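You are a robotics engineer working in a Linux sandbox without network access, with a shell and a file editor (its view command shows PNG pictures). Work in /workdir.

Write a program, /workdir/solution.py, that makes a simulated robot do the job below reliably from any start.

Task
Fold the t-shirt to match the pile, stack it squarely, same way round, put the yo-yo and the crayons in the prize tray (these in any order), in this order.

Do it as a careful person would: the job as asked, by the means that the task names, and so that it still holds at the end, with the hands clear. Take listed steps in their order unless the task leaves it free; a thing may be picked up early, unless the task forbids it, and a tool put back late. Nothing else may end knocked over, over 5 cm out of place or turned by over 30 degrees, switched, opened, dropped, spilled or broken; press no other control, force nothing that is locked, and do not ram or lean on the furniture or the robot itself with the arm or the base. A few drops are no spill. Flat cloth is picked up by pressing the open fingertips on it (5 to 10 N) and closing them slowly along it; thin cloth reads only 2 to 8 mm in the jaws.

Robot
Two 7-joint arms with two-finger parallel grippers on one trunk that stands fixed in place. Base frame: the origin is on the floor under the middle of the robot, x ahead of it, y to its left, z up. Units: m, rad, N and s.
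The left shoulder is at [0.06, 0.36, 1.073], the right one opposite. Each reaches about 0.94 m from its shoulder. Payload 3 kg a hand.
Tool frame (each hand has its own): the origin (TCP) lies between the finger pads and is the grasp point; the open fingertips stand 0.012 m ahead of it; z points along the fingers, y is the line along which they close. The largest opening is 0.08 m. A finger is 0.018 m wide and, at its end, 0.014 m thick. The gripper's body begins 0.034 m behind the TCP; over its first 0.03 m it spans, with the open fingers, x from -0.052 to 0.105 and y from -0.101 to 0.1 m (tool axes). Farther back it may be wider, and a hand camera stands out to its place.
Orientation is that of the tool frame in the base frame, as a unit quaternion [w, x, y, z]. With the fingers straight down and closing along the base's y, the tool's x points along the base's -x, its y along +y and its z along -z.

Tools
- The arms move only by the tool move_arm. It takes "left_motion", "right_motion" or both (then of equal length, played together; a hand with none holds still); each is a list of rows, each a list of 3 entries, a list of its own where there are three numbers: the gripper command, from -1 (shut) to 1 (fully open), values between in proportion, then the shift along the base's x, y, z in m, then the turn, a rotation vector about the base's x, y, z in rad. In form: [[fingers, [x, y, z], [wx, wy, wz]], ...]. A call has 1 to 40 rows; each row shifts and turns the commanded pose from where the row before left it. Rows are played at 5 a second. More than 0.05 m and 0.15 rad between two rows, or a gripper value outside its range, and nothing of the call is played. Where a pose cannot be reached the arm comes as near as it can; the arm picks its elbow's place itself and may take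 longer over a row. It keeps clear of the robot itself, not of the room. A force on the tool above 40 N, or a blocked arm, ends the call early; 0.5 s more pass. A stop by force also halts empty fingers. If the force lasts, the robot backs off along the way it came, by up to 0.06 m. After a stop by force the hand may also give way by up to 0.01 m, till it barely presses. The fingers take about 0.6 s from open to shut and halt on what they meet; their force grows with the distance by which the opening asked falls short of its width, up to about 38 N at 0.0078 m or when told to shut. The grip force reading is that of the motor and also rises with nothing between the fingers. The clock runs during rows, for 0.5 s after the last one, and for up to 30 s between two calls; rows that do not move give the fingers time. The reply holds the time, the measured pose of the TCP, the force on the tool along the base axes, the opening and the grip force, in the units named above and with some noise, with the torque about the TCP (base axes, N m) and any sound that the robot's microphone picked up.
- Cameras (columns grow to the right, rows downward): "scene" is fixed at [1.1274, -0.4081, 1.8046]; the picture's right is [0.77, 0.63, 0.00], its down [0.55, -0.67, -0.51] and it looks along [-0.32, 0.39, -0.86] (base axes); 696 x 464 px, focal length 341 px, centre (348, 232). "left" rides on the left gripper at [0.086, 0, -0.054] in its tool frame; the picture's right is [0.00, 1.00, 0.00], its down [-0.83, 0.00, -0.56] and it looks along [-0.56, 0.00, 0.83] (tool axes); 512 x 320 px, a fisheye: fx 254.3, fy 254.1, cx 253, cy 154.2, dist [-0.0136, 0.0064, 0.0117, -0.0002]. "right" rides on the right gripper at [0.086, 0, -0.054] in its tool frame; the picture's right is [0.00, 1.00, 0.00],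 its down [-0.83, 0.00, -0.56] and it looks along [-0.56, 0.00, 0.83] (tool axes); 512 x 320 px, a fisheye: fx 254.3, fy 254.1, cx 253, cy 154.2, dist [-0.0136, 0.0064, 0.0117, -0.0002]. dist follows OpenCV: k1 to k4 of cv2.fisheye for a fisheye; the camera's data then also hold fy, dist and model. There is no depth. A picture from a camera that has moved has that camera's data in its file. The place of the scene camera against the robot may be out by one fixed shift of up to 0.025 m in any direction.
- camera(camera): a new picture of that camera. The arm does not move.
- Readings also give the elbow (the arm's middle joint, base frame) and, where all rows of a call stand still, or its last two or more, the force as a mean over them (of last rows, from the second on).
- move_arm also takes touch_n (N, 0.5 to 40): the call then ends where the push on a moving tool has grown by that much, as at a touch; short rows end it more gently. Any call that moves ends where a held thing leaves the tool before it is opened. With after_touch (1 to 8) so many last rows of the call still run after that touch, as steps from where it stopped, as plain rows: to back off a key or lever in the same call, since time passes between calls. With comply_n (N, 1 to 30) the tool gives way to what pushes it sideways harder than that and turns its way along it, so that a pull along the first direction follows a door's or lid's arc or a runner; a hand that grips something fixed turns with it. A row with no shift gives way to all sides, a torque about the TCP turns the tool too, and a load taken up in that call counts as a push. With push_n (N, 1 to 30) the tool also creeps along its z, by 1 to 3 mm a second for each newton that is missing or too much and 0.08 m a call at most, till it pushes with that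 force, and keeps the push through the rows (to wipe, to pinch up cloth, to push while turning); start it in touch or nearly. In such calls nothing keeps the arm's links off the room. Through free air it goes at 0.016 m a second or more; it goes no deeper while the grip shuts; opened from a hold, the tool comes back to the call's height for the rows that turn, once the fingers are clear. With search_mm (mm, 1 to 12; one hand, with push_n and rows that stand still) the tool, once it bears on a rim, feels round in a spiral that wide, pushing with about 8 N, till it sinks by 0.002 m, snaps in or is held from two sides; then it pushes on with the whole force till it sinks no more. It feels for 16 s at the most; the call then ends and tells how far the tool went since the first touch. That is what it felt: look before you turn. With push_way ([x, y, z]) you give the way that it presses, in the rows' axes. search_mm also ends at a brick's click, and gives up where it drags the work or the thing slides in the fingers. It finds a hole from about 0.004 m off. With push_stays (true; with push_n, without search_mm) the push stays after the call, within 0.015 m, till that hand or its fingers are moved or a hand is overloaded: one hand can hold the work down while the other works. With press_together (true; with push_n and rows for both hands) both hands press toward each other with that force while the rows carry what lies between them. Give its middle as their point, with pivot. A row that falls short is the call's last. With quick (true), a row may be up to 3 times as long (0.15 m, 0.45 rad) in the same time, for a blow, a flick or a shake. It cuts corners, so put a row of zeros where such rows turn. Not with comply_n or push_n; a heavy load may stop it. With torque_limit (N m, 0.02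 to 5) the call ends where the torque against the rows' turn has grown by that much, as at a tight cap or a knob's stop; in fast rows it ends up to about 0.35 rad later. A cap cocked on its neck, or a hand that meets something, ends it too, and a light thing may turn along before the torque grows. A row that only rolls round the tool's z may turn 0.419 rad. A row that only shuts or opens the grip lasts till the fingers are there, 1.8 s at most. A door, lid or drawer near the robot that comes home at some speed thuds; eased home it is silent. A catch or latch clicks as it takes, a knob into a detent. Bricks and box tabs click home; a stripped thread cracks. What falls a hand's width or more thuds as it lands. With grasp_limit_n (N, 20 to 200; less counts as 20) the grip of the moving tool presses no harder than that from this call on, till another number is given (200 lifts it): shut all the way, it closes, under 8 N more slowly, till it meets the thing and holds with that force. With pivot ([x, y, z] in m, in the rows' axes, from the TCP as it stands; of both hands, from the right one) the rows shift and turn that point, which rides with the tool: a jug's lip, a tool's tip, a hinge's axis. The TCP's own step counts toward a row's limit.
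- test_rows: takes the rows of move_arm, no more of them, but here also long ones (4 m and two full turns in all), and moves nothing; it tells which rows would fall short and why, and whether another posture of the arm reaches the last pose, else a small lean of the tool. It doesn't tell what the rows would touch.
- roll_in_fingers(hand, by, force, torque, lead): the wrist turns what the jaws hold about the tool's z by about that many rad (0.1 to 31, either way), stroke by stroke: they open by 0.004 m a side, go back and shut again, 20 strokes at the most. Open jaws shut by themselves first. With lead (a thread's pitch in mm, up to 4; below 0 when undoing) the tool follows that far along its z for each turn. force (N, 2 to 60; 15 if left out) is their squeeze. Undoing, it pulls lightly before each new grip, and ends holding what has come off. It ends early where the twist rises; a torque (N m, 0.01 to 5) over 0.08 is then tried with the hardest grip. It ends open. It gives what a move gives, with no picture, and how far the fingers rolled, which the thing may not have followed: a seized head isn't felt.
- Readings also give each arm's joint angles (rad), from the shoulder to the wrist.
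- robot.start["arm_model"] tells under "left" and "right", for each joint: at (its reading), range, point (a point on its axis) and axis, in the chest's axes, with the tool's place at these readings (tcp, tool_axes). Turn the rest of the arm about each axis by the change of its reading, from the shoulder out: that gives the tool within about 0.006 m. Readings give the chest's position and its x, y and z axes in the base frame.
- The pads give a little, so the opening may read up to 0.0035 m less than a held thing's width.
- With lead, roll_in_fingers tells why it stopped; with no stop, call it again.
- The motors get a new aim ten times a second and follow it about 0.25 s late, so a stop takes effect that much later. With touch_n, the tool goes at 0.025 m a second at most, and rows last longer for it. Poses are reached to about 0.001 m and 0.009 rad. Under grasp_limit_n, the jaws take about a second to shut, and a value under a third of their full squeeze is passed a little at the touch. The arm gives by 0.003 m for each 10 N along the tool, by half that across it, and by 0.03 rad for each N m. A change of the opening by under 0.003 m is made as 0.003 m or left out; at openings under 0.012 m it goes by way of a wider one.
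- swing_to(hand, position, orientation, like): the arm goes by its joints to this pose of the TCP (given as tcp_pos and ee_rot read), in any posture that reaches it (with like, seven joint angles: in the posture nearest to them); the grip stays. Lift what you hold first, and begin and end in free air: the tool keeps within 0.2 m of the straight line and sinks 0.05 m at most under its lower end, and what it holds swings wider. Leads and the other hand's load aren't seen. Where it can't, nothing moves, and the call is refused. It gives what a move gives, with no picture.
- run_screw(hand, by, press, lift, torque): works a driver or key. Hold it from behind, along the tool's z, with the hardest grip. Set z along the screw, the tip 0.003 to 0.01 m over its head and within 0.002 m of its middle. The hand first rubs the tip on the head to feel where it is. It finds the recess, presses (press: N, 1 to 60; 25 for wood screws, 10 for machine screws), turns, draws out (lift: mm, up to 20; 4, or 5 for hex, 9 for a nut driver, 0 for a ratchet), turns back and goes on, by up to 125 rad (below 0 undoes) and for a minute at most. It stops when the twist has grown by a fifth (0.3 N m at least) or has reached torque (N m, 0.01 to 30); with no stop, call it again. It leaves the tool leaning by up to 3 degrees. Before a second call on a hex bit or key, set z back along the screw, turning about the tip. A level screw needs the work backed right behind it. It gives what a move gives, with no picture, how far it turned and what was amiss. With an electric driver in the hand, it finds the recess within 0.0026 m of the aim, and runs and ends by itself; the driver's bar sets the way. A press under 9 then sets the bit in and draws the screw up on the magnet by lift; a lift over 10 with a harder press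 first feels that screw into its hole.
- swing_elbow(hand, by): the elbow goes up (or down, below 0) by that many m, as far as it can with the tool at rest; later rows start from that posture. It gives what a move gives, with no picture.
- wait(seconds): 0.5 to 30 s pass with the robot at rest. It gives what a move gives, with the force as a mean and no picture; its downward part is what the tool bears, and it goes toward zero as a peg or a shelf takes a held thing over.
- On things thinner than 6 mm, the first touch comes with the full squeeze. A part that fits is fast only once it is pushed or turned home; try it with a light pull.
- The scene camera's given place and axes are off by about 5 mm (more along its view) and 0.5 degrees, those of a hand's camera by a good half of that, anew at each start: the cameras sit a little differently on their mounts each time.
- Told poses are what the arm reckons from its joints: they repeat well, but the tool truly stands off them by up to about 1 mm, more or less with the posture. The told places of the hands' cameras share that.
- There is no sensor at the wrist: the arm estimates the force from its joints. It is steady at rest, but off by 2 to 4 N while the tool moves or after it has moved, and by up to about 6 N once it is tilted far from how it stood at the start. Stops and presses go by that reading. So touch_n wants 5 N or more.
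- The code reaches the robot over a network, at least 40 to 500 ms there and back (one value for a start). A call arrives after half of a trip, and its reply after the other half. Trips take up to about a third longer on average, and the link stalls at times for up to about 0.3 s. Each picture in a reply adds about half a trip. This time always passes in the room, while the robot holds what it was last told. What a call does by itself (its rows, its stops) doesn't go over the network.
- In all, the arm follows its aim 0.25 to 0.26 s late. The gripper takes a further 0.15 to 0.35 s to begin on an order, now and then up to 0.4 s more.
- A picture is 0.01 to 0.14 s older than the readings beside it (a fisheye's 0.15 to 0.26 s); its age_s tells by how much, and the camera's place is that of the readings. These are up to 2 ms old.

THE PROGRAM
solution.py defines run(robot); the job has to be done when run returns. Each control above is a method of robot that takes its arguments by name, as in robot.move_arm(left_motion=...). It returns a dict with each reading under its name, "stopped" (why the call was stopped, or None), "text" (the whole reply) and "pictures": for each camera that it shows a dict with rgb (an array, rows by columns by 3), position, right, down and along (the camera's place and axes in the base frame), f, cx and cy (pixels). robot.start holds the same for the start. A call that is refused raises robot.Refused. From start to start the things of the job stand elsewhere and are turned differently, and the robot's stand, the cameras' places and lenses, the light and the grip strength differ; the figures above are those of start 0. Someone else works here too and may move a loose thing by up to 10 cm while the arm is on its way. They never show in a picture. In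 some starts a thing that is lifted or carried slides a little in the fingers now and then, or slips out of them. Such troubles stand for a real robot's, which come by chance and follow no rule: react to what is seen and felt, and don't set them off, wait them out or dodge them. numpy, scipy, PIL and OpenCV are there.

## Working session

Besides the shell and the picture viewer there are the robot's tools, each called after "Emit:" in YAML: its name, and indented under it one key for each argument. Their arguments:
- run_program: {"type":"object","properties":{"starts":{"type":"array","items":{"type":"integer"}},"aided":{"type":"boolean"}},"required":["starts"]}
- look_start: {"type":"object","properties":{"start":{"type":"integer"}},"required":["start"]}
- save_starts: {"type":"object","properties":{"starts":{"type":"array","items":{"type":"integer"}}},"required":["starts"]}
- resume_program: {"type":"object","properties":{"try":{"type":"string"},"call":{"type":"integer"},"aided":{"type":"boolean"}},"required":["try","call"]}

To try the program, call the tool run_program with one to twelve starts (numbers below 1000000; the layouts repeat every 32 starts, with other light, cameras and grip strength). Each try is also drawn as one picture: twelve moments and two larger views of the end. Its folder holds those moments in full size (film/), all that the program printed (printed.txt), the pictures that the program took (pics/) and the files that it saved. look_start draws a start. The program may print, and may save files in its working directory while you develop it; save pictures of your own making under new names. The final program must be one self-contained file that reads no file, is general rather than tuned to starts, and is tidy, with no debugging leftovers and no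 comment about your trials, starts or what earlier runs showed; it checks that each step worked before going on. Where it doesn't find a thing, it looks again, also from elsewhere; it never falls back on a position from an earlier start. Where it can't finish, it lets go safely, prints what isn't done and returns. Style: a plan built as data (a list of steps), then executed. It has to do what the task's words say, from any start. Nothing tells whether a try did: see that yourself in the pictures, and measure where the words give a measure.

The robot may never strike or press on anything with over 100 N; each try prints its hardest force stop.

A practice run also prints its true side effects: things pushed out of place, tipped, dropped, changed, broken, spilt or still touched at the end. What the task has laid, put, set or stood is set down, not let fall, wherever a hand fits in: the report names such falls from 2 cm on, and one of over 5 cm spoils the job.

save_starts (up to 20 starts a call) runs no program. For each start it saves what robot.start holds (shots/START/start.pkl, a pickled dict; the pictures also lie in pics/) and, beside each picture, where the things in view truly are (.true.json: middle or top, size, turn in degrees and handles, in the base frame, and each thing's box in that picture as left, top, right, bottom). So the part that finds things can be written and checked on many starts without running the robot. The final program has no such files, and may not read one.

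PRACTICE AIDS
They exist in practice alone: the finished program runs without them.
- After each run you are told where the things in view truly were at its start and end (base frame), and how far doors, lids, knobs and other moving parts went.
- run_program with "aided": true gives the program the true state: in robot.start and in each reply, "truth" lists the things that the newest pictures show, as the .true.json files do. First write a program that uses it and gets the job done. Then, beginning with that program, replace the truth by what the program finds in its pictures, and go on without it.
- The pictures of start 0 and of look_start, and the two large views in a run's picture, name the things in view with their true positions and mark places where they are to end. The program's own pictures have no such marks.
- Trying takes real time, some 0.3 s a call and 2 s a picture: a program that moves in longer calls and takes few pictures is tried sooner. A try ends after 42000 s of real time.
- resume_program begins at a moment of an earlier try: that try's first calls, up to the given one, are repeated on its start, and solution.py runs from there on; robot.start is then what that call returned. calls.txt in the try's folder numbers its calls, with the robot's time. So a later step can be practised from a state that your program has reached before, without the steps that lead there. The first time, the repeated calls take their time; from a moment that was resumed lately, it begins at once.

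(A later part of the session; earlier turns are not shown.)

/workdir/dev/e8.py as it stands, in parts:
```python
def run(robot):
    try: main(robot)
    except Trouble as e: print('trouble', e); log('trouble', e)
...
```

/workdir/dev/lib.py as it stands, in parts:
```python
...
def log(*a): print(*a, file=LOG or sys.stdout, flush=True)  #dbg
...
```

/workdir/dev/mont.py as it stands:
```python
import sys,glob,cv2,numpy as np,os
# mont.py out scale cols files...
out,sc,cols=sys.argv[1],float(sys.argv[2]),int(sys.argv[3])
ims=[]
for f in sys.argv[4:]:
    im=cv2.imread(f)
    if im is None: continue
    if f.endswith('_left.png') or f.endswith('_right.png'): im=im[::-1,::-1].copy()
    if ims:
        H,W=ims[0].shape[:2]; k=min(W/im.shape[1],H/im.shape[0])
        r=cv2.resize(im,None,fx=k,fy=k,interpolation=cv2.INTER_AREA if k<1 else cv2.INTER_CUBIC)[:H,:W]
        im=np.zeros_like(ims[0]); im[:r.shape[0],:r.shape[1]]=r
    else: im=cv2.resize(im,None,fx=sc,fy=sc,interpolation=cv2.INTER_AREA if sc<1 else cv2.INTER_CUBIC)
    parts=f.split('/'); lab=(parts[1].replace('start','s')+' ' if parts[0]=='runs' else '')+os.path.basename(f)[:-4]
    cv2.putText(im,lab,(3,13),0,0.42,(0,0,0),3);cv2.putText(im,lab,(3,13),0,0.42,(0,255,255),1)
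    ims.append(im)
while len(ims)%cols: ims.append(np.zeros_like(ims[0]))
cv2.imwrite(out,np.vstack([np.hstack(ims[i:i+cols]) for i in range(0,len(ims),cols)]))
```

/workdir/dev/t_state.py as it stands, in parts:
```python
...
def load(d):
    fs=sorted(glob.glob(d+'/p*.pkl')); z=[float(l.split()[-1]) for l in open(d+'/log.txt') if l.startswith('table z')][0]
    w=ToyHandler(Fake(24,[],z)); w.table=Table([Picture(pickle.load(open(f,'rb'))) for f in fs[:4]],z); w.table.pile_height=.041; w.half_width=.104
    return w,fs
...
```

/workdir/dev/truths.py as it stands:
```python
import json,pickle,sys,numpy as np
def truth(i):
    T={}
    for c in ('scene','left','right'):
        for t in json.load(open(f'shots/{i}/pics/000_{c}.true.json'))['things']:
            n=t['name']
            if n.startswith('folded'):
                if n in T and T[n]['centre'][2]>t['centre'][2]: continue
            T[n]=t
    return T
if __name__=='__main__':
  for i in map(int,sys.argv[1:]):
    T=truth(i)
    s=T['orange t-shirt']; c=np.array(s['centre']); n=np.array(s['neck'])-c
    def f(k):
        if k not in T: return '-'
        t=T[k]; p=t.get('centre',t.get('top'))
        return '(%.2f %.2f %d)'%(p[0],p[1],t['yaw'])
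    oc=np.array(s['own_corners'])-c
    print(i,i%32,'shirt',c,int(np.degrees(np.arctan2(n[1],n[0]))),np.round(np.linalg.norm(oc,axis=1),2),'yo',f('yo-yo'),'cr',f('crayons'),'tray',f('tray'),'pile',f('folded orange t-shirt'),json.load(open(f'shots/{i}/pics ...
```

Emit:
run_program:
  starts: [50,56,49]

```text
start 50: the program ran to its end; ended at 55 s after 26 calls; force stops 1, the hardest at 40 N; side effects: fd pile was pushed out of place; picture: runs/019_start50/film.png
truly, at the start (base frame, m): orange t-shirt middle [0.437, 0.207, 0.771], its own corners (two of the hem, then the upper outer ends) [[0.466, 0.155, 0.75], [0.417, 0.176, 0.746], [0.47, 0.221, 0.745], [0.292, 0.19, 0.751]], the middle of its top edge [0.395, 0.243, 0.746], 20% lying open; yo-yo middle [0.66, 0.192, 0.76], turned 141.0 degrees; tray top [0.837, -0.47, 0.748], turned -88.0 degrees; crayons middle [0.57, 0.355, 0.754], turned -98.0 degrees; pizza box leaflet middle [0.827, 0.197, 0.877], turned -84.0 degrees
truly, at the end (base frame, m): orange t-shirt middle [0.437, 0.207, 0.771], its own corners (two of the hem, then the upper outer ends) [[0.466, 0.155, 0.75], [0.417, 0.176, 0.746], [0.47, 0.221, 0.745], [0.292, 0.19, 0.751]], the middle of its top edge [0.395, 0.243, 0.746], 20% lying open; yo-yo middle [0.66, 0.192, 0.76], turned 141.0 degrees; tray top [0.837, -0.47, 0.748], turned -88.0 degrees; crayons middle [0.57, 0.355, 0.754], turned -98.0 degrees; folded orange t-shirt middle [0.499, -0.485, 0.755], turned -93.0 degrees; folded orange t-shirt middle [0.499, -0.479, 0.775], turned -91.0 degrees; prize tray middle [0.837, -0.47, 0.759], turned -88.0 degrees
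trouble a move ended early (stopped in row 20 (right hand): the force on the tool passed its limit at 40 N (the readings are from after the stop); the commanded pose is now the measured one)

start 56: the program ran to its end; ended at 65 s after 31 calls; force stops 0; side effects: none; picture: runs/019_start56/film.png
truly, at the start (base frame, m): orange t-shirt middle [0.435, 0.237, 0.77], its own corners (two of the hem, then the upper outer ends) [[0.461, 0.183, 0.749], [0.413, 0.207, 0.745], [0.468, 0.248, 0.745], [0.289, 0.229, 0.751]], the middle of its top edge [0.395, 0.276, 0.745], 20% lying open; yo-yo middle [0.634, 0.146, 0.76], turned -92.0 degrees; tray top [0.759, -0.458, 0.748], turned -100.0 degrees; crayons middle [0.572, 0.358, 0.754], turned -52.0 degrees; pizza box leaflet middle [0.83, 0.209, 0.876], turned -87.0 degrees; folded orange t-shirt middle [0.478, -0.444, 0.775], turned -90.0 degrees; prize tray middle [0.759, -0.458, 0.759], turned -100.0 degrees; folded orange t-shirt middle [0.476, -0.455, 0.754], turned -93.0 degrees
truly, at the end (base frame, m): orange t-shirt middle [0.435, 0.237, 0.77], its own corners (two of the hem, then the upper outer ends) [[0.461, 0.183, 0.749], [0.413, 0.207, 0.745], [0.468, 0.248, 0.745], [0.289, 0.229, 0.751]], the middle of its top edge [0.395, 0.276, 0.745], 20% lying open; yo-yo middle [0.634, 0.146, 0.76], turned -92.0 degrees; tray top [0.759, -0.458, 0.748], turned -100.0 degrees; crayons middle [0.572, 0.358, 0.754], turned -52.0 degrees

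start 49: the program ran to its end; ended at 65 s after 26 calls; force stops 1, the hardest at 40 N; side effects: fd pile was pushed out of place; picture: runs/019_start49/film.png
truly, at the start (base frame, m): orange t-shirt middle [0.559, 0.106, 0.764], its own corners (two of the hem, then the upper outer ends) [[0.573, 0.048, 0.743], [0.531, 0.081, 0.739], [0.593, 0.11, 0.738], [0.414, 0.126, 0.744]], the middle of its top edge [0.527, 0.151, 0.739], 20% lying open; yo-yo middle [0.753, -0.009, 0.753], turned -6.0 degrees; tray top [0.763, -0.587, 0.741], turned -93.0 degrees; crayons middle [0.764, 0.084, 0.747], turned 76.0 degrees; pizza box leaflet middle [0.932, 0.024, 0.87], turned -94.0 degrees; folded orange t-shirt middle [0.492, -0.642, 0.768], turned -95.0 degrees; prize tray middle [0.763, -0.587, 0.752], turned -93.0 degrees
truly, at the end (base frame, m): orange t-shirt middle [0.559, 0.106, 0.764], its own corners (two of the hem, then the upper outer ends) [[0.573, 0.048, 0.743], [0.531, 0.081, 0.739], [0.593, 0.11, 0.738], [0.414, 0.126, 0.744]], the middle of its top edge [0.527, 0.151, 0.739], 20% lying open; yo-yo middle [0.753, -0.009, 0.753], turned -6.0 degrees; tray top [0.763, -0.587, 0.741], turned -93.0 degrees; crayons middle [0.764, 0.084, 0.747], turned 76.0 degrees; folded orange t-shirt middle [0.492, -0.522, 0.748], turned -96.0 degrees; folded orange t-shirt middle [0.493, -0.523, 0.768], turned -94.0 degrees; prize tray middle [0.763, -0.587, 0.752], turned -93.0 degrees
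trouble a move ended early (stopped in row 16 (right hand): the force on the tool passed its limit at 40 N (the readings are from after the stop); the commanded pose is now the measured one)
```

```bash
cd /workdir; for s in 56 50 49; do sed -n '/^pile/,$p' runs/019_start$s/log.txt | cut -c1-260; echo; done; python3 dev/mont.py tmp/m.png 1.3 3 runs/019_start56/o*.png runs/019_start56/s*.png runs/019_start50/s*.png runs/019_start49/s*.png
```

```text
pile Box(centre=array([ 0.472, -0.449]), size=array([0.23 , 0.207]), angle=np.float64(0.0)) [-0.04  0.01]
 13 test [array([1.571, 0.   , 0.   ])] every row is in reach
push [ 0.481 -0.586  0.762  1.571  0.     0.   ] [ 0.465 -0.342  0.762  1.571  0.     0.   ] 0.0
 14 travel     t=29.9 r=34 l [ 0.419  0.58   1.25  -0.002 -0.198 -0.002] F[-2.1, 0.9, -1.5] w80.2 g0 r [ 0.482 -0.586  0.841  1.568 -0.001 -0.001] F[-0.7, 0.4, 1.3] w80.2 g0  
 15 push       t=32.1 r=36 r [ 0.481 -0.587  0.762  1.574 -0.     0.008] F[0.4, -1.0, 1.0] w80.2 g0  
 17 push       t=38.0 r=51 r [ 0.464 -0.341  0.763  1.574 -0.003 -0.008] F[0.7, -3.0, 0.3] w80.2 g0  
 19 push       t=39.9 r=53 r [ 0.463 -0.372  0.842  1.564  0.004  0.001] F[0.7, 0.0, -0.3] w80.2 g0  
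 20 travel     t=43.7 r=56 l [ 0.419  0.58   1.25   0.004 -0.202 -0.   ] F[-1.4, 0.6, 0.8] w80.2 g0 r [ 0.519 -0.229  1.062  0.004 -0.374 -0.003] F[0.4, -1.9, 0.8] w80.2 g0  
 21 p008_right
pile Box(centre=array([ 0.454, -0.227]), size=array([0.232, 0.208]), angle=np.float64(0.058755820941115644)) [-0.041  0.009]
 22 test [array([ 1.63 ,  0.038, -0.649])] every row is in reach
push [ 0.443 -0.082  0.764  1.63   0.038 -0.649] [ 0.463 -0.329  0.764  1.63   0.038 -0.649] 0.0
 23 travel     t=48.5 r=62 l [ 0.42   0.58   1.25   0.004 -0.202 -0.   ] F[-2.0, 0.0, 1.5] w80.2 g0 r [ 0.442 -0.082  0.843  1.63   0.038 -0.648] F[1.3, 0.5, 2.7] w80.2 g0  
 24 push       t=50.7 r=64 r [ 0.443 -0.083  0.764  1.63   0.037 -0.647] F[1.0, 1.3, 2.3] w80.2 g0  
 26 push       t=56.6 r=75 r [ 0.463 -0.326  0.768  1.629  0.03  -0.648] F[2.1, 4.8, 11.3] w80.2 g0  
 28 push       t=58.5 r=78 r [ 0.461 -0.301  0.841  1.625  0.042 -0.645] F[2.3, 0.8, 0.3] w80.2 g0  
 29 travel     t=62.7 r=82 l [ 0.42   0.58   1.25  -0.006 -0.202  0.001] F[-3.7, 0.0, 0.1] w80.2 g0 r [ 0.533 -0.449  1.062  0.002 -0.368 -0.002] F[-0.4, 0.7, 0.8] w80.2 g0  
 30 p011_right
pile Box(centre=array([ 0.465, -0.445]), size=array([0.23 , 0.205]), angle=np.float64(0.0)) [-0.041  0.01 ]
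 31 travel     t=65.3 r=85 l [ 0.42   0.58   1.25  -0.006 -0.196  0.003] F[-2.0, 0.3, 0.7] w80.2 g0 r [ 0.42  -0.58   1.251  0.002 -0.2    0.002] F[0.8, -1.1, 0.7] w80.2 g0  

pile Box(centre=array([ 0.515, -0.561]), size=array([0.23 , 0.207]), angle=np.float64(0.0)) [-0.042  0.01 ]
 13 test [array([1.571, 0.   , 0.   ])] every row is in reach
push [ 0.53  -0.699  0.763  1.571  0.     0.   ] [ 0.502 -0.455  0.763  1.571  0.     0.   ] 0.0
 14 travel     t=29.1 r=33 l [ 0.42   0.58   1.25  -0.    -0.196  0.008] F[0.2, -0.1, 1.2] w80.0 g0 r [ 0.53  -0.698  0.842  1.565 -0.001 -0.001] F[0.4, 0.5, -0.4] w80.0 g0  
 15 push       t=31.2 r=35 r [ 0.529 -0.7    0.762  1.572 -0.001 -0.001] F[-0.8, -1.5, -0.2] w80.0 g0  
 17 push       t=37.2 r=48 r [ 0.502 -0.454  0.763  1.574  0.001  0.004] F[-0.6, -0.7, 0.1] w80.0 g0  
 19 push       t=39.2 r=51 r [ 0.502 -0.486  0.842  1.574 -0.001 -0.004] F[0.6, -0.9, -0.9] w80.0 g0  
 20 travel     t=43.0 r=54 l [ 0.42   0.58   1.25  -0.002 -0.196 -0.002] F[-0.2, -0.4, 1.3] w80.0 g0 r [ 0.551 -0.343  1.063 -0.002 -0.366 -0.002] F[-1.1, -0.7, -1.3] w80.0 g0  
 21 p008_right
pile Box(centre=array([ 0.493, -0.338]), size=array([0.231, 0.207]), angle=np.float64(0.03844259301604991)) [-0.042  0.007]
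 22 test [array([ 1.609,  0.025, -0.65 ])] every row is in reach
push [ 0.48  -0.193  0.764  1.609  0.025 -0.65 ] [ 0.504 -0.442  0.764  1.609  0.025 -0.65 ] 0.0
 23 travel     t=47.7 r=59 l [ 0.42   0.58   1.25   0.004 -0.2   -0.002] F[0.4, -0.4, 0.3] w80.0 g0 r [ 0.48  -0.194  0.844  1.607  0.026 -0.65 ] F[1.0, -0.8, -0.2] w80.0 g0  
 24 push       t=49.9 r=61 r [ 0.48  -0.193  0.764  1.607  0.026 -0.65 ] F[0.9, -1.5, -1.1] w80.0 g0  
 26 push       t=54.5 r=71 r [ 0.498 -0.365  0.767  1.608  0.012 -0.656] F[0.9, 0.4, 1.5] w80.0 g0 stopped in row 20 (right hand): the force on the tool passed its limit 
trouble a move ended early (stopped in row 20 (right hand): the force on the tool passed its limit at 40 N (the readings are from after the stop); the commanded pose is now the measured one)

pile Box(centre=array([ 0.493, -0.644]), size=array([0.232, 0.209]), angle=np.float64(-0.07878402821170516)) [-0.041  0.011]
 13 test [array([1.492, 0.   , 0.   ])] every row is in reach
push [ 0.486 -0.783  0.756  1.492  0.     0.   ] [ 0.498 -0.538  0.756  1.492  0.     0.   ] 0.0
 14 travel     t=35.0 r=35 l [ 0.42   0.581  1.25  -0.002 -0.198 -0.004] F[0.0, 2.4, -1.2] w80.0 g0 r [ 0.487 -0.782  0.836  1.487  0.004  0.001] F[-0.3, 0.9, 0.1] w80.0 g0  
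 15 push       t=37.7 r=37 r [ 0.486 -0.784  0.756  1.496 -0.006  0.003] F[-0.1, -0.4, -0.2] w80.0 g0  
 17 push       t=44.7 r=51 r [ 0.498 -0.538  0.756  1.493 -0.    -0.003] F[-1.3, -2.1, 0.2] w80.0 g0  
 19 push       t=47.8 r=55 r [ 0.495 -0.569  0.836  1.485  0.004 -0.004] F[-1.1, 0.7, -0.4] w80.0 g0  
 20 travel     t=51.8 r=58 l [ 0.42   0.581  1.25   0.    -0.204  0.002] F[0.4, 2.8, -1.0] w80.0 g0 r [ 0.564 -0.424  1.056  0.006 -0.368 -0.001] F[-1.7, -0.2, 0.9] w80.0 g0  
 21 p008_right
pile Box(centre=array([ 0.499, -0.42 ]), size=array([0.232, 0.205]), angle=np.float64(0.0)) [-0.041  0.01 ]
 22 test [array([ 1.571,  0.   , -0.65 ])] every row is in reach
push [ 0.502 -0.276  0.757  1.571  0.    -0.65 ] [ 0.496 -0.526  0.757  1.571  0.    -0.65 ] 0.0
 23 travel     t=57.8 r=64 l [ 0.42   0.581  1.25   0.    -0.204  0.002] F[0.9, 3.6, -1.5] w80.0 g0 r [ 0.503 -0.277  0.837  1.568 -0.004 -0.653] F[-1.4, 0.8, 1.5] w80.0 g0  
 24 push       t=60.4 r=66 r [ 0.501 -0.276  0.758  1.571  0.    -0.651] F[-2.3, 0.1, 1.4] w80.0 g0  
 26 push       t=65.1 r=75 r [ 0.499 -0.408  0.762  1.566 -0.014 -0.658] F[-2.1, 1.8, 0.5] w80.0 g0 stopped in row 16 (right hand): the force on the tool passed its limit 
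trouble a move ended early (stopped in row 16 (right hand): the force on the tool passed its limit at 40 N (the readings are from after the stop); the commanded pose is now the measured one)
```

View /workdir/tmp/m.png

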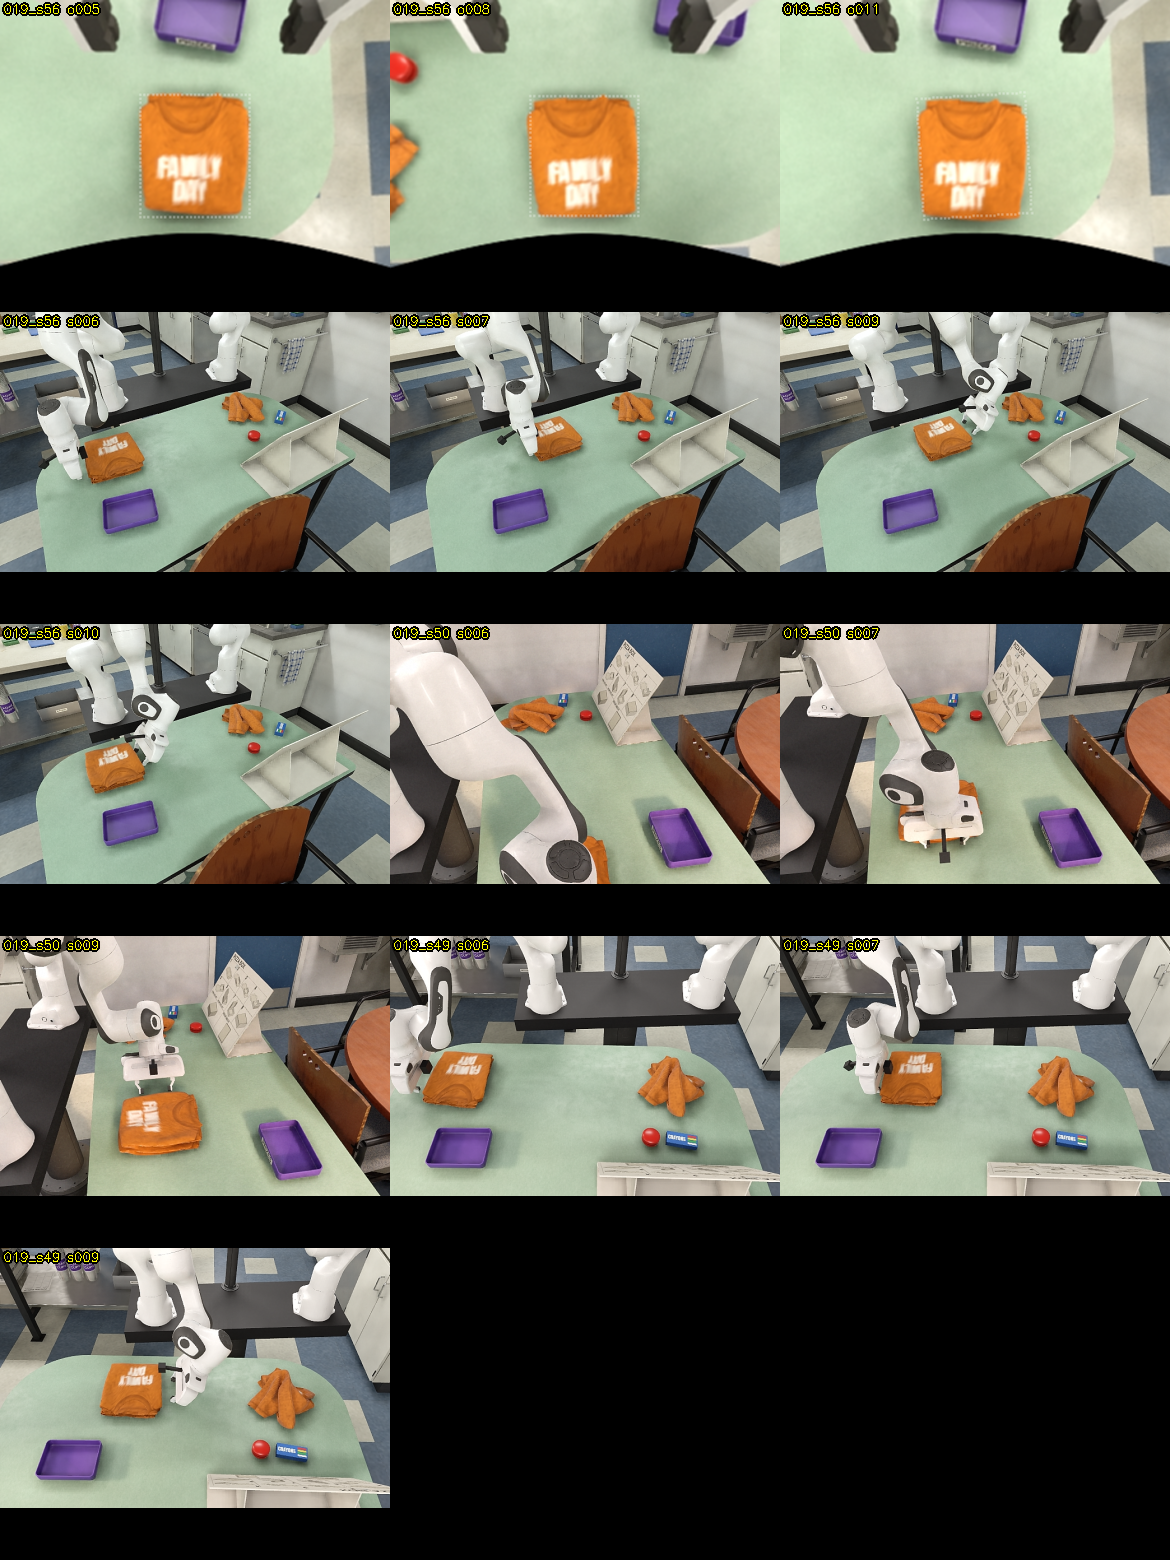

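```bash
cd /workdir
python3 - <<'E'
import subprocess,re,glob
fs=[]
for s in (24,32,9,19,25,56,22,50,30,17,20,49):
    d='runs/018_start%d'%s; L=open(d+'/log.txt').read().split('\n')
    last=None; seq=[]
    for l in L:
        m=re.search(r' p(\d{3})_',l)
        if m: last=m.group(1)
        if l.startswith('DO') : seq.append((l[8:],last))
        if l.startswith('draw_out'): seq.append(('out',last))
    print(s,seq)
    k=[i for i,x in enumerate(seq) if x[0]=='first_side'][-1]
    fs+=[d+'/o%s.png'%seq[k-1][1],d+'/o%s.png'%seq[k][1]]
subprocess.run(['python3','dev/mont.py','tmp/m.png','1.05','6']+fs)
E
```

```text
24 [('out', '011'), ('flat', '015'), ('first_side', '017')]
32 [('out', '010'), ('flat', '014'), ('first_side', '016')]
9 [('out', '010'), ('flat', '014'), ('first_side', '016')]
19 [('out', '013'), ('flat', '017'), ('first_side', '019'), ('flat', '022'), ('first_side', '024')]
25 [('out', '008'), ('flat', '012'), ('first_side', '014')]
56 [('out', '008'), ('flat', '012'), ('first_side', '014')]
22 [('out', '008'), ('flat', '012'), ('first_side', '014')]
50 [('out', '008'), ('flat', '012'), ('first_side', '014')]
30 [('out', '008'), ('flat', '012'), ('first_side', '014')]
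17 [('out', '010'), ('out', '013'), ('flat', '017'), ('first_side', '019')]
20 [('out', '010'), ('flat', '014'), ('first_side', '016')]
49 [('out', '010'), ('out', '013'), ('flat', '017'), ('first_side', '019')]
```

View /workdir/tmp/m.png

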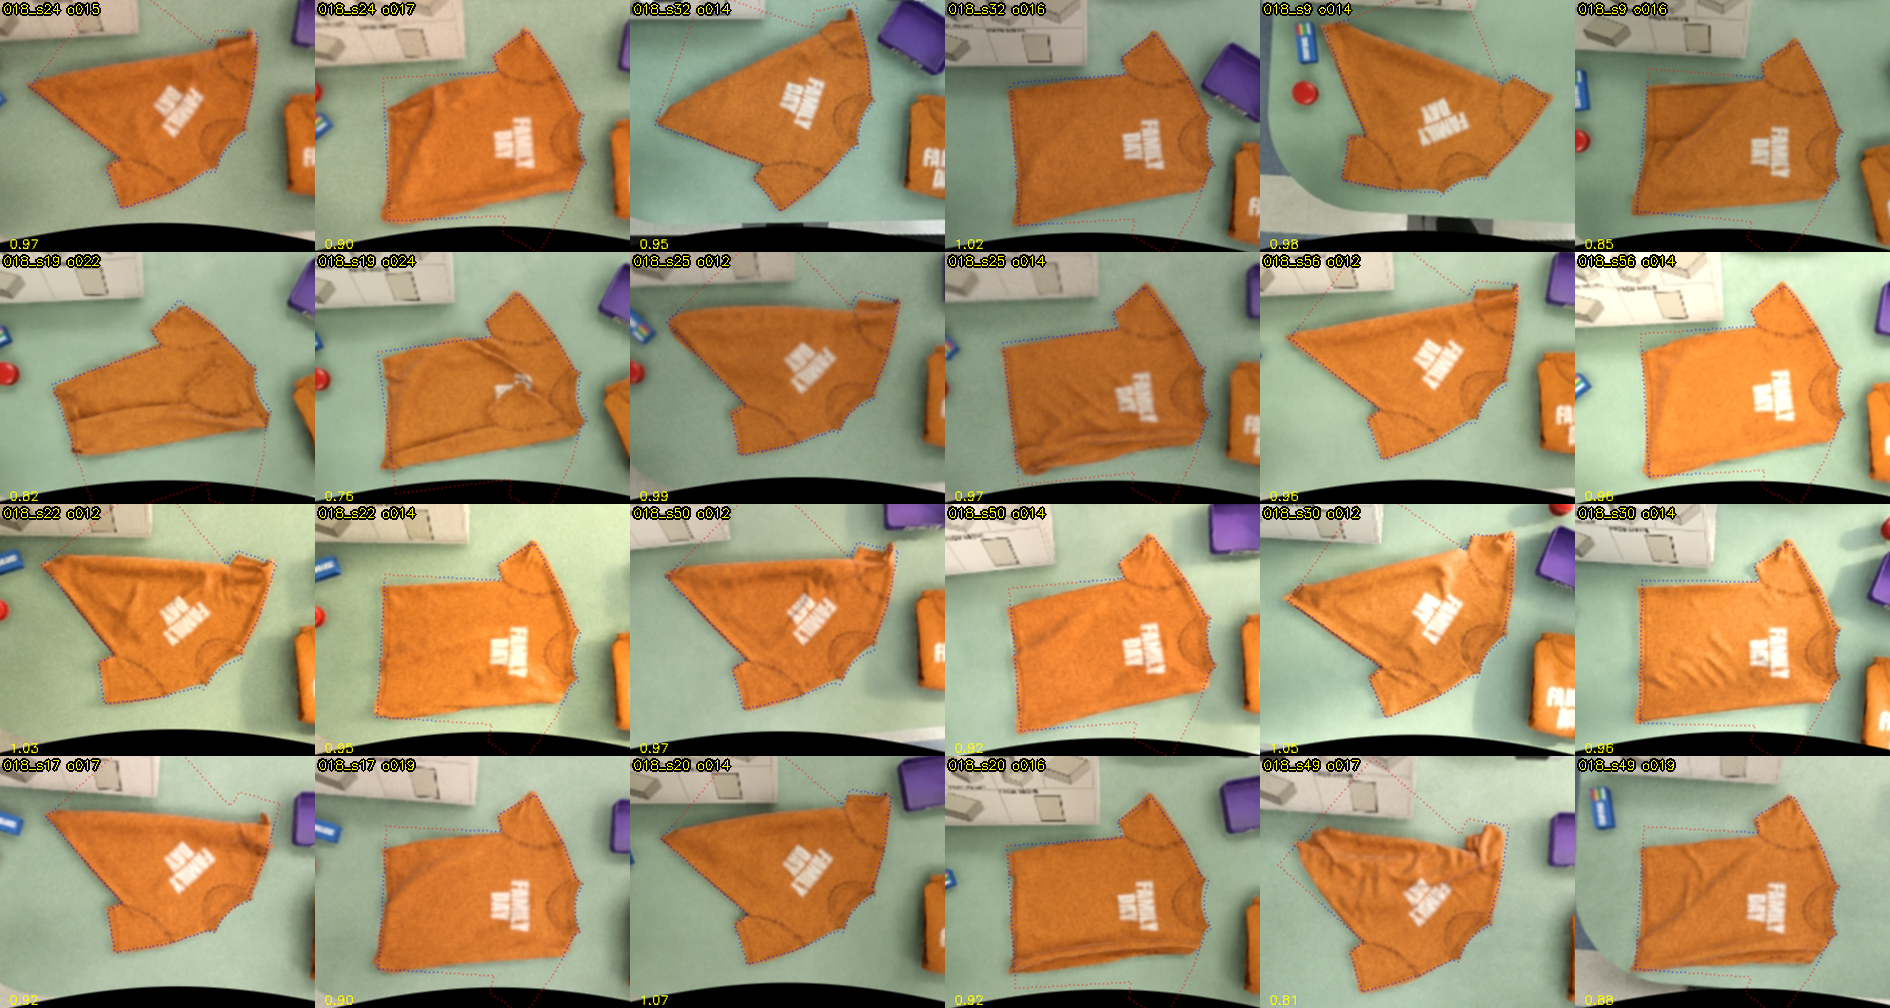

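```bash
cd /workdir; cat dev/fake.py dev/t_fake.py dev/build.py; for s in 24 22; do tail -4 runs/018_start$s/log.txt | cut -c1-520; done
```

```text
"""kinematic stand-in with painted pictures and a geometric cloth, to catch coding errors and check planning on all stands"""
import numpy as np,pickle,cv2
from scipy.spatial.transform import Rotation as R
import lib
from lib import *
from truths import truth
COL={'table':(130,175,135),'cloth':(205,115,45),'yo-yo':(200,35,35),'crayons':(30,90,190),'tray':(110,50,170),'white':(225,225,225)}
MAT=np.stack(np.meshgrid(np.arange(-.47,.01,.003),np.arange(-.27,.27,.003)),-1).reshape(-1,2)
MAT=MAT[[cv2.pointPolygonTest(np.float32(PATTERN),p.tolist(),False)>0 for p in MAT]]
PRINT=(np.abs(MAT-PRINT_MIDDLE)<[.035,.06]).all(1)
class Fake:
    class Refused(Exception): pass
    def __init__(s,start):
        s.start=pickle.load(open(f'/workdir/shots/{start}/start.pkl','rb')); s.d=dict(s.start); T=truth(start); rng=np.random.default_rng(start)
        P=lambda k:np.array(T[k].get('centre',T[k].get('top'))[:2]); A=lambda k:np.radians(T[k]['yaw']); F='folded orange t-shirt'; L='pizza box leaflet'; H='orange t-shirt'
        s.zt=T['yo-yo']['foot_top_z'][0]
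        pairs=[(P(H),(-.135,.36)),(P('tray'),(.15,-.3))]+([(P(F),(-.16,-.33))] if F in T else [])+([(P(L),(.255,.33))]*3 if L in T else [])
        a,b=(np.array(x) for x in zip(*pairs)); ang=np.angle(((a-a.mean(0))@[1,1j]*np.conj((b-b.mean(0))@[1,1j])).sum())
        s.table=Box(a.mean(0)-turned(b.mean(0),ang),np.array([.7,1.2]),ang)
        s.th={'yo-yo':Box(P('yo-yo'),np.array([.054,.054]),0),'crayons':Box(P('crayons'),np.array([.092,.04]),A('crayons')),'tray':Box(P('tray'),np.array([.17,.12]),A('tray')),
              'pile':Box(P(F),np.array([.244,.215]),A(F)+np.pi/2) if F in T else Box(s.table.place([-.16,rng.uniform(-.38,-.28)]),np.array([.244,.215]),ang+rng.uniform(-.25,.25))}
        s.leaf=Box(s.table.place([.255,.33]),np.array([.193,.42]),ang)
        while min(s.leaf.outside(s.th[k].corners()).min() for k in TOYS)<.03: s.leaf.centre=s.leaf.centre+.005*way(ang)
        tip=np.array(T[H]['own_corners'][3][:2]); s.xy=P(H)+turned(MAT-[-.2,0],0)*.25; k=length(MAT-SLEEVE)<.15
        s.xy[k]=tip+turned(MAT[k]-SLEEVE,bearing(tip-P(H))-1.45)*.7
        s.state='heap'; s.up=False; s.held={}; s.toy={}; s.top=0; s.events=[]; s.rel={}; s.side=1
    def floor(s,p): return s.zt+.041*(s.th['pile'].outside(p[:2])<0)
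    def wait(s,seconds): return s.d
    def move_arm(s,touch_n=None,grasp_limit_n=None,**kw):
        d=s.d=dict(s.d,stopped=None,text=''); assert len({len(v) for v in kw.values()})==1
        for k,rows in kw.items():
            h=k[:-7]; p=np.array(d[h+'_tcp_pos']); r=R.from_quat(np.roll(d[h+'_ee_rot'],-1)); assert 1<=len(rows)<=40
            for g,dp,dr in rows:
                assert np.linalg.norm(dp)<=0.05 and np.linalg.norm(dr)<=0.15,(dp,dr)
                p=p+dp; r=R.from_rotvec(dr)*r
                if h in s.held: s.top=max(s.top,p[2]-s.zt)
                if touch_n and p[2]<s.floor(p)+0.012: p[2]=s.floor(p)+0.012; d['stopped']='touch'; break
            yaw=bearing(r.as_matrix()[:,1]); w=(g+1)*.04
            if g==-1 and h not in s.held and h not in s.toy and grasp_limit_n:
                n=[n for n in TOYS if length(s.th[n].centre-p[:2])<.02]
                if n: s.toy[h]=(n[0],s.th[n[0]].angle-yaw)
                elif length(s.xy-p[:2]).min()<.01: s.held[h]=(p[:2],yaw)
                else: s.events.append('miss')
            if h in s.toy:
                n,a=s.toy[h]; s.th[n].centre=p[:2]; s.th[n].angle=a+yaw; w=max(w,s.th[n].size[1])
                if g>-1: del s.toy[h]; s.events.append('%s%s%.0f'%(n[0],h[0],1e3*(p[2]-s.zt)))
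            if h in s.held:
                w=max(w,.003)
                if s.state=='heap' and s.top>.4 and p[2]<s.zt+.06:
                    u=unit(np.array(rows[len(rows)//2][1][:2])); m=turned(MAT-SLEEVE,-bearing(SLEEVE-HEM*[1,-1])); m[:,1]=np.clip(m[:,1],-.08,.08)
                    s.xy=p[:2]+turned(m*[.97,1]+[.02,0],bearing(u)); s.state='cone'; s.held[h]=(p[:2],yaw)
                if g>-1: s.rel[h]=(*s.held.pop(h),p[:2],yaw)
            d[h+'_tcp_pos']=p.tolist(); d[h+'_ee_rot']=np.roll(r.as_quat(),1).tolist(); d[h+'_gripper_width']=w
        if s.rel and not s.held: s.released(list(s.rel.values())); s.rel={}; s.top=0
        d['clock']+=0.7+0.2*len(rows)
        return d
    def released(s,G):
        a=np.array([g[0] for g in G]); b=np.array([g[2] for g in G])
        if len(G)==1:
            if s.state=='bundle' and s.top>.2:
                u=unit(s.xy.mean(0)-a[0]); n=turned(u,np.pi/2); s.xy-=2*np.outer((s.xy-a[0])@n,n); s.up=True; s.state='turned'
            s.xy=b[0]+turned(s.xy-a[0],G[0][3]-G[0][1]); s.events.append('one')
        elif s.top<.2 and s.state!='turned':
            n=unit((b-a).sum(0)); mid=((a+b)/2).mean(0)+.011*n; e=np.minimum((s.xy-mid)@n,0); s.xy-=2*np.outer(e,n); s.state={'side':'strip','strip':'bundle'}.get(s.state,s.state); s.events.append(s.state)
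        else:
            src=s.xy
            if s.state in('cone','diag','flat'):
                a=np.array([MAT[(length(s.xy-q)+(0 if s.state=='cone' else s.under)).argmin()] for q in a]); src=MAT
            m=turned(src-a[0],-bearing(a[1]-a[0])); s.under=m[:,1]*np.sign(m[PRINT,1].mean())<-.01; ang=bearing(b[1]-b[0])
            m[:,1]=(np.abs(m[:,1])-.015)*np.sign(turned(s.last-b[0],-ang)[1]); s.xy=b[0]+turned(m,ang)
            s.state={'cone':'diag','diag':'flat','flat':'side','bundle':'turned'}.get(s.state,s.state); s.up=s.state!='side'; s.events.append(s.state)
        bad=[n for n,b in [*s.th.items(),('leaf',s.leaf)] if b.outside(s.xy).min()<-.008 and not(n=='pile' and s.state=='turned')]+['edge']*int(s.table.outside(s.xy).max()>.03)
        if bad: s.events[-1]+='!'+'+'.join(bad)
    def test_rows(s,**kw):
        for rows in kw.values():
            assert len(rows)<=40 and sum(np.linalg.norm(r[1]) for r in rows)<4 and sum(np.linalg.norm(r[2]) for r in rows)<12.5
        assert len({len(v) for v in kw.values()})==1
        T=[np.array(s.d[k[:-7]+'_tcp_pos'])+np.cumsum([r[1] for r in rows],0) for k,rows in kw.items()]; s.last=np.mean([t[-5,:2] for t in T],0)
        return {'text':'every row is in reach'}
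    def camera(s,camera):
        shot=dict(s.start['pictures'][camera])
        if camera=='scene': return {'pictures':{'scene':shot}}
        M=R.from_quat(np.roll(s.d[camera+'_ee_rot'],-1)).as_matrix()
        shot.update(position=s.d[camera+'_tcp_pos']+M@CAMERA_PLACE,right=M[:,1],down=M@unit([-.83,0,-.56]),along=M@unit([-.56,0,.83]))
        pic=Picture(shot); im=np.full((320,512,3),150,np.uint8); px=lambda p:np.int32(np.rint(np.stack(pic.pixels(p),-1)))
        def poly(c,z,k): cv2.fillPoly(im,[px(at_height(along_edges(c,.01),s.zt+z))],COL[k])
        poly(s.table.corners(),0,'table'); poly(s.leaf.corners(),0,'white')
        for n,b in reversed(s.th.items()):
            for z in np.linspace(0,HEIGHT.get(n,.041),4): poly(b.centre+.027*way(np.arange(16)*np.pi/8) if n=='yo-yo' else b.corners(),z,'cloth' if n=='pile' else n)
        b=s.th['pile']; poly(Box(b.place([-.035,0]),np.array([.07,.12]),b.angle).corners(),.041,'white')
        pts=np.c_[s.xy,s.zt+.004+.049*(b.outside(s.xy)<0)]
        for k,sel in (('cloth',slice(None)),('white',PRINT&s.up)):
            m=np.zeros((320,512),np.uint8); q=px(pts[sel]); q=q[(q>=0).all(1)&(q<[512,320]).all(1)]; m[q[:,1],q[:,0]]=1
            im[cv2.morphologyEx(m,cv2.MORPH_CLOSE,np.ones((5,5)))>0]=COL[k]
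        im[255:,110:145]=im[255:,360:395]=225
        return {'pictures':{camera:dict(shot,rgb=im)}}
import sys,os,time,io,contextlib,traceback
sys.path.insert(0,'/workdir/dev')
import lib
from lib import *
from fake import Fake
from multiprocessing import Pool
def one(st):
    os.chdir('/workdir'); r=Fake(st); d='tmp/f_start%d'%st; os.makedirs(d,exist_ok=True); os.chdir(d); t=time.time(); lib.LOG=open('log.txt','w'); out=io.StringIO()
    for f in os.listdir('.'):
        if f!='log.txt': os.remove(f)
    if len(sys.argv)>4: lib.pickle=type('P',(),{'dump':staticmethod(lambda *a:0)})
    try:
        with contextlib.redirect_stdout(out): run(r)
    except Exception: out.write(traceback.format_exc()[-700:])
    ok=[r.th['tray'].outside(r.th[n].centre)<-.02 for n in TOYS]; e=r.th['pile'].local(r.xy)
    return '%d %.0fs sim%.0f %s toys%s off%s %s'%(st,time.time()-t,r.d['clock'],' '.join(r.events),sum(ok),np.round((e.max(0)+e.min(0))/2,3),out.getvalue().strip().replace('\n','|'))
if __name__=='__main__':
    S=sorted(map(int,os.listdir('/workdir/shots'))) if sys.argv[1]=='all' else list(map(int,sys.argv[1:]))
    if sys.argv[1]=='all': sys.argv+=[0]*4
    cv2.setNumThreads(1)
    with Pool(2) as p:
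        for l in p.imap(one,S): print(l,flush=True)
import glob,sys,re
# build.py [final] [extra files...]
args=sys.argv[1:]; final='final' in args; extra=[a for a in args if a.endswith('.py')]
src=''.join(open(f).read() for f in sorted(glob.glob('src/*.py'))+extra)
if final:
    src=''.join(l for l in src.splitlines(True) if not l.rstrip().endswith('#dbg'))
open('dev/lib.py' if 'lib' in args else 'solution.py','w').write(src.rstrip()+'\n')
 94 pinch      t=271.5 r=2814 l [ 0.377  0.151  0.755 -2.98   0.393  0.064] F[1.1, 0.7, 4.1] w34.8 g0 r [ 0.55   0.18   0.754  3.307 -0.258 -0.048] F[0.0, -1.3, 3.3] w35.2 g0  
 95 pinch      t=274.7 r=2904 l [ 0.376  0.151  0.755 -2.978  0.393  0.062] F[0.8, 0.0, 2.7] w2.5 g21 r [ 0.55   0.18   0.754  3.307 -0.253 -0.051] F[0.9, 0.0, 3.7] w1.5 g22  
 96 fold_over  t=278.9 r=3000 l [ 0.418 -0.093  0.882 -2.974  0.392  0.071] F[0.8, -1.5, -3.0] w2.5 g22 r [ 0.595 -0.092  0.88   3.309 -0.399 -0.064] F[0.1, -2.0, 2.4] w1.5 g22  ['left hand out of reach, approached as far as the arm can: row 14 (row 14: joint 1 at its end (1 is at the shoulder); short by 0.028 m and 0.0 rad)']
trouble a move ended early (out of reach)
 84 pinch      t=243.9 r=2647 l [ 0.383  0.122  0.768 -2.99   0.397  0.066] F[0.0, -0.9, 6.1] w34.6 g0 r [ 0.535  0.146  0.769  3.291 -0.395 -0.062] F[-1.2, 0.9, 4.4] w34.7 g0  
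 85 pinch      t=246.2 r=2726 l [ 0.383  0.122  0.769 -2.99   0.399  0.059] F[2.2, -2.1, 5.2] w4.2 g25 r [ 0.535  0.146  0.768  3.291 -0.389 -0.059] F[0.1, 1.3, 4.8] w5.2 g24  
 86 fold_over  t=249.8 r=2839 l [ 0.417 -0.094  0.89  -2.991  0.393  0.062] F[-0.8, -0.5, 0.8] w4.2 g24 r [ 0.571 -0.09   0.889  3.293 -0.399 -0.061] F[-0.2, 3.0, -0.3] w5.1 g23  ['left hand out of reach, approached as far as the arm can: row 13 (row 13: joint 1 at its end (1 is at the shoulder); short by 0.019 m and 0.0 rad)']
trouble a move ended early (out of reach)
```

```bash
cd /workdir; python3 - <<'E'
import pickle,numpy as np
np.set_printoptions(precision=3,suppress=True)
d=pickle.load(open('shots/24/start.pkl','rb'))
for h in ('left','right'):
    m=d['arm_model'][h]
    print(h,{k:v for k,v in m.items() if k!='joints'} if isinstance(m,dict) else '')
    for j in m['joints']: print(j)
E
tail -3 runs/018_start24/calls.txt | cut -c1-400; ls dev
```

```text
left {'at': [0.07749, -0.10542, 0.03752, 2.36946, 0.00367, 0.87912, 0.10821], 'range': [[-2.86234, 2.86234], [-1.72788, 1.72788], [-2.86234, 2.86234], [0.10472, 3.03687], [-2.86234, 2.86234], [-0.57596, 3.12414], [-3.64774, 2.07694]], 'point': [[0.06, 0.36, 0.0], [0.06, 0.36, 0.0], [0.0268, 0.3626, 0.3142], [0.1083, 0.3531, 0.3229], [0.4542, 0.314, 0.141], [0.4542, 0.314, 0.141], [0.5415, 0.3042, 0.0338]], 'axis': [[0.0, 0.0, -1.0], [0.0774, 0.997, 0.0], [0.105, -0.0081, -0.9944], [0.1146, 0.9934, 0.004], [-0.7644, 0.0856, 0.639], [0.1122, 0.9937, 0.0011], [0.0015, -0.0012, 1.0]], 'slides': [False, False, False, False, False, False, False], 'tcp': [0.5413, 0.3044, -0.0662], 'tool_axes': [[-1.0, 0.0041, 0.0015], [0.0042, 1.0, 0.0012], [-0.0015, 0.0012, -1.0]]}
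94 271.5 s move_arm
95 274.7 s move_arm
96 278.9 s move_arm
base0.py
build.py
core.py
e1.py
e2.py
e3.py
e4.py
e5.py
e6.py
e7.py
e8.py
ed.py
fake.py
flat_aided.py
last.sh
lib.py
mont.py
speed.py
t_fake.py
t_fit.py
t_heap.py
t_state.py
tablefit.py
top.py
truths.pyTraceback (most recent call last):
  File "<stdin>", line 7, in <module>
KeyError: 'joints'
```

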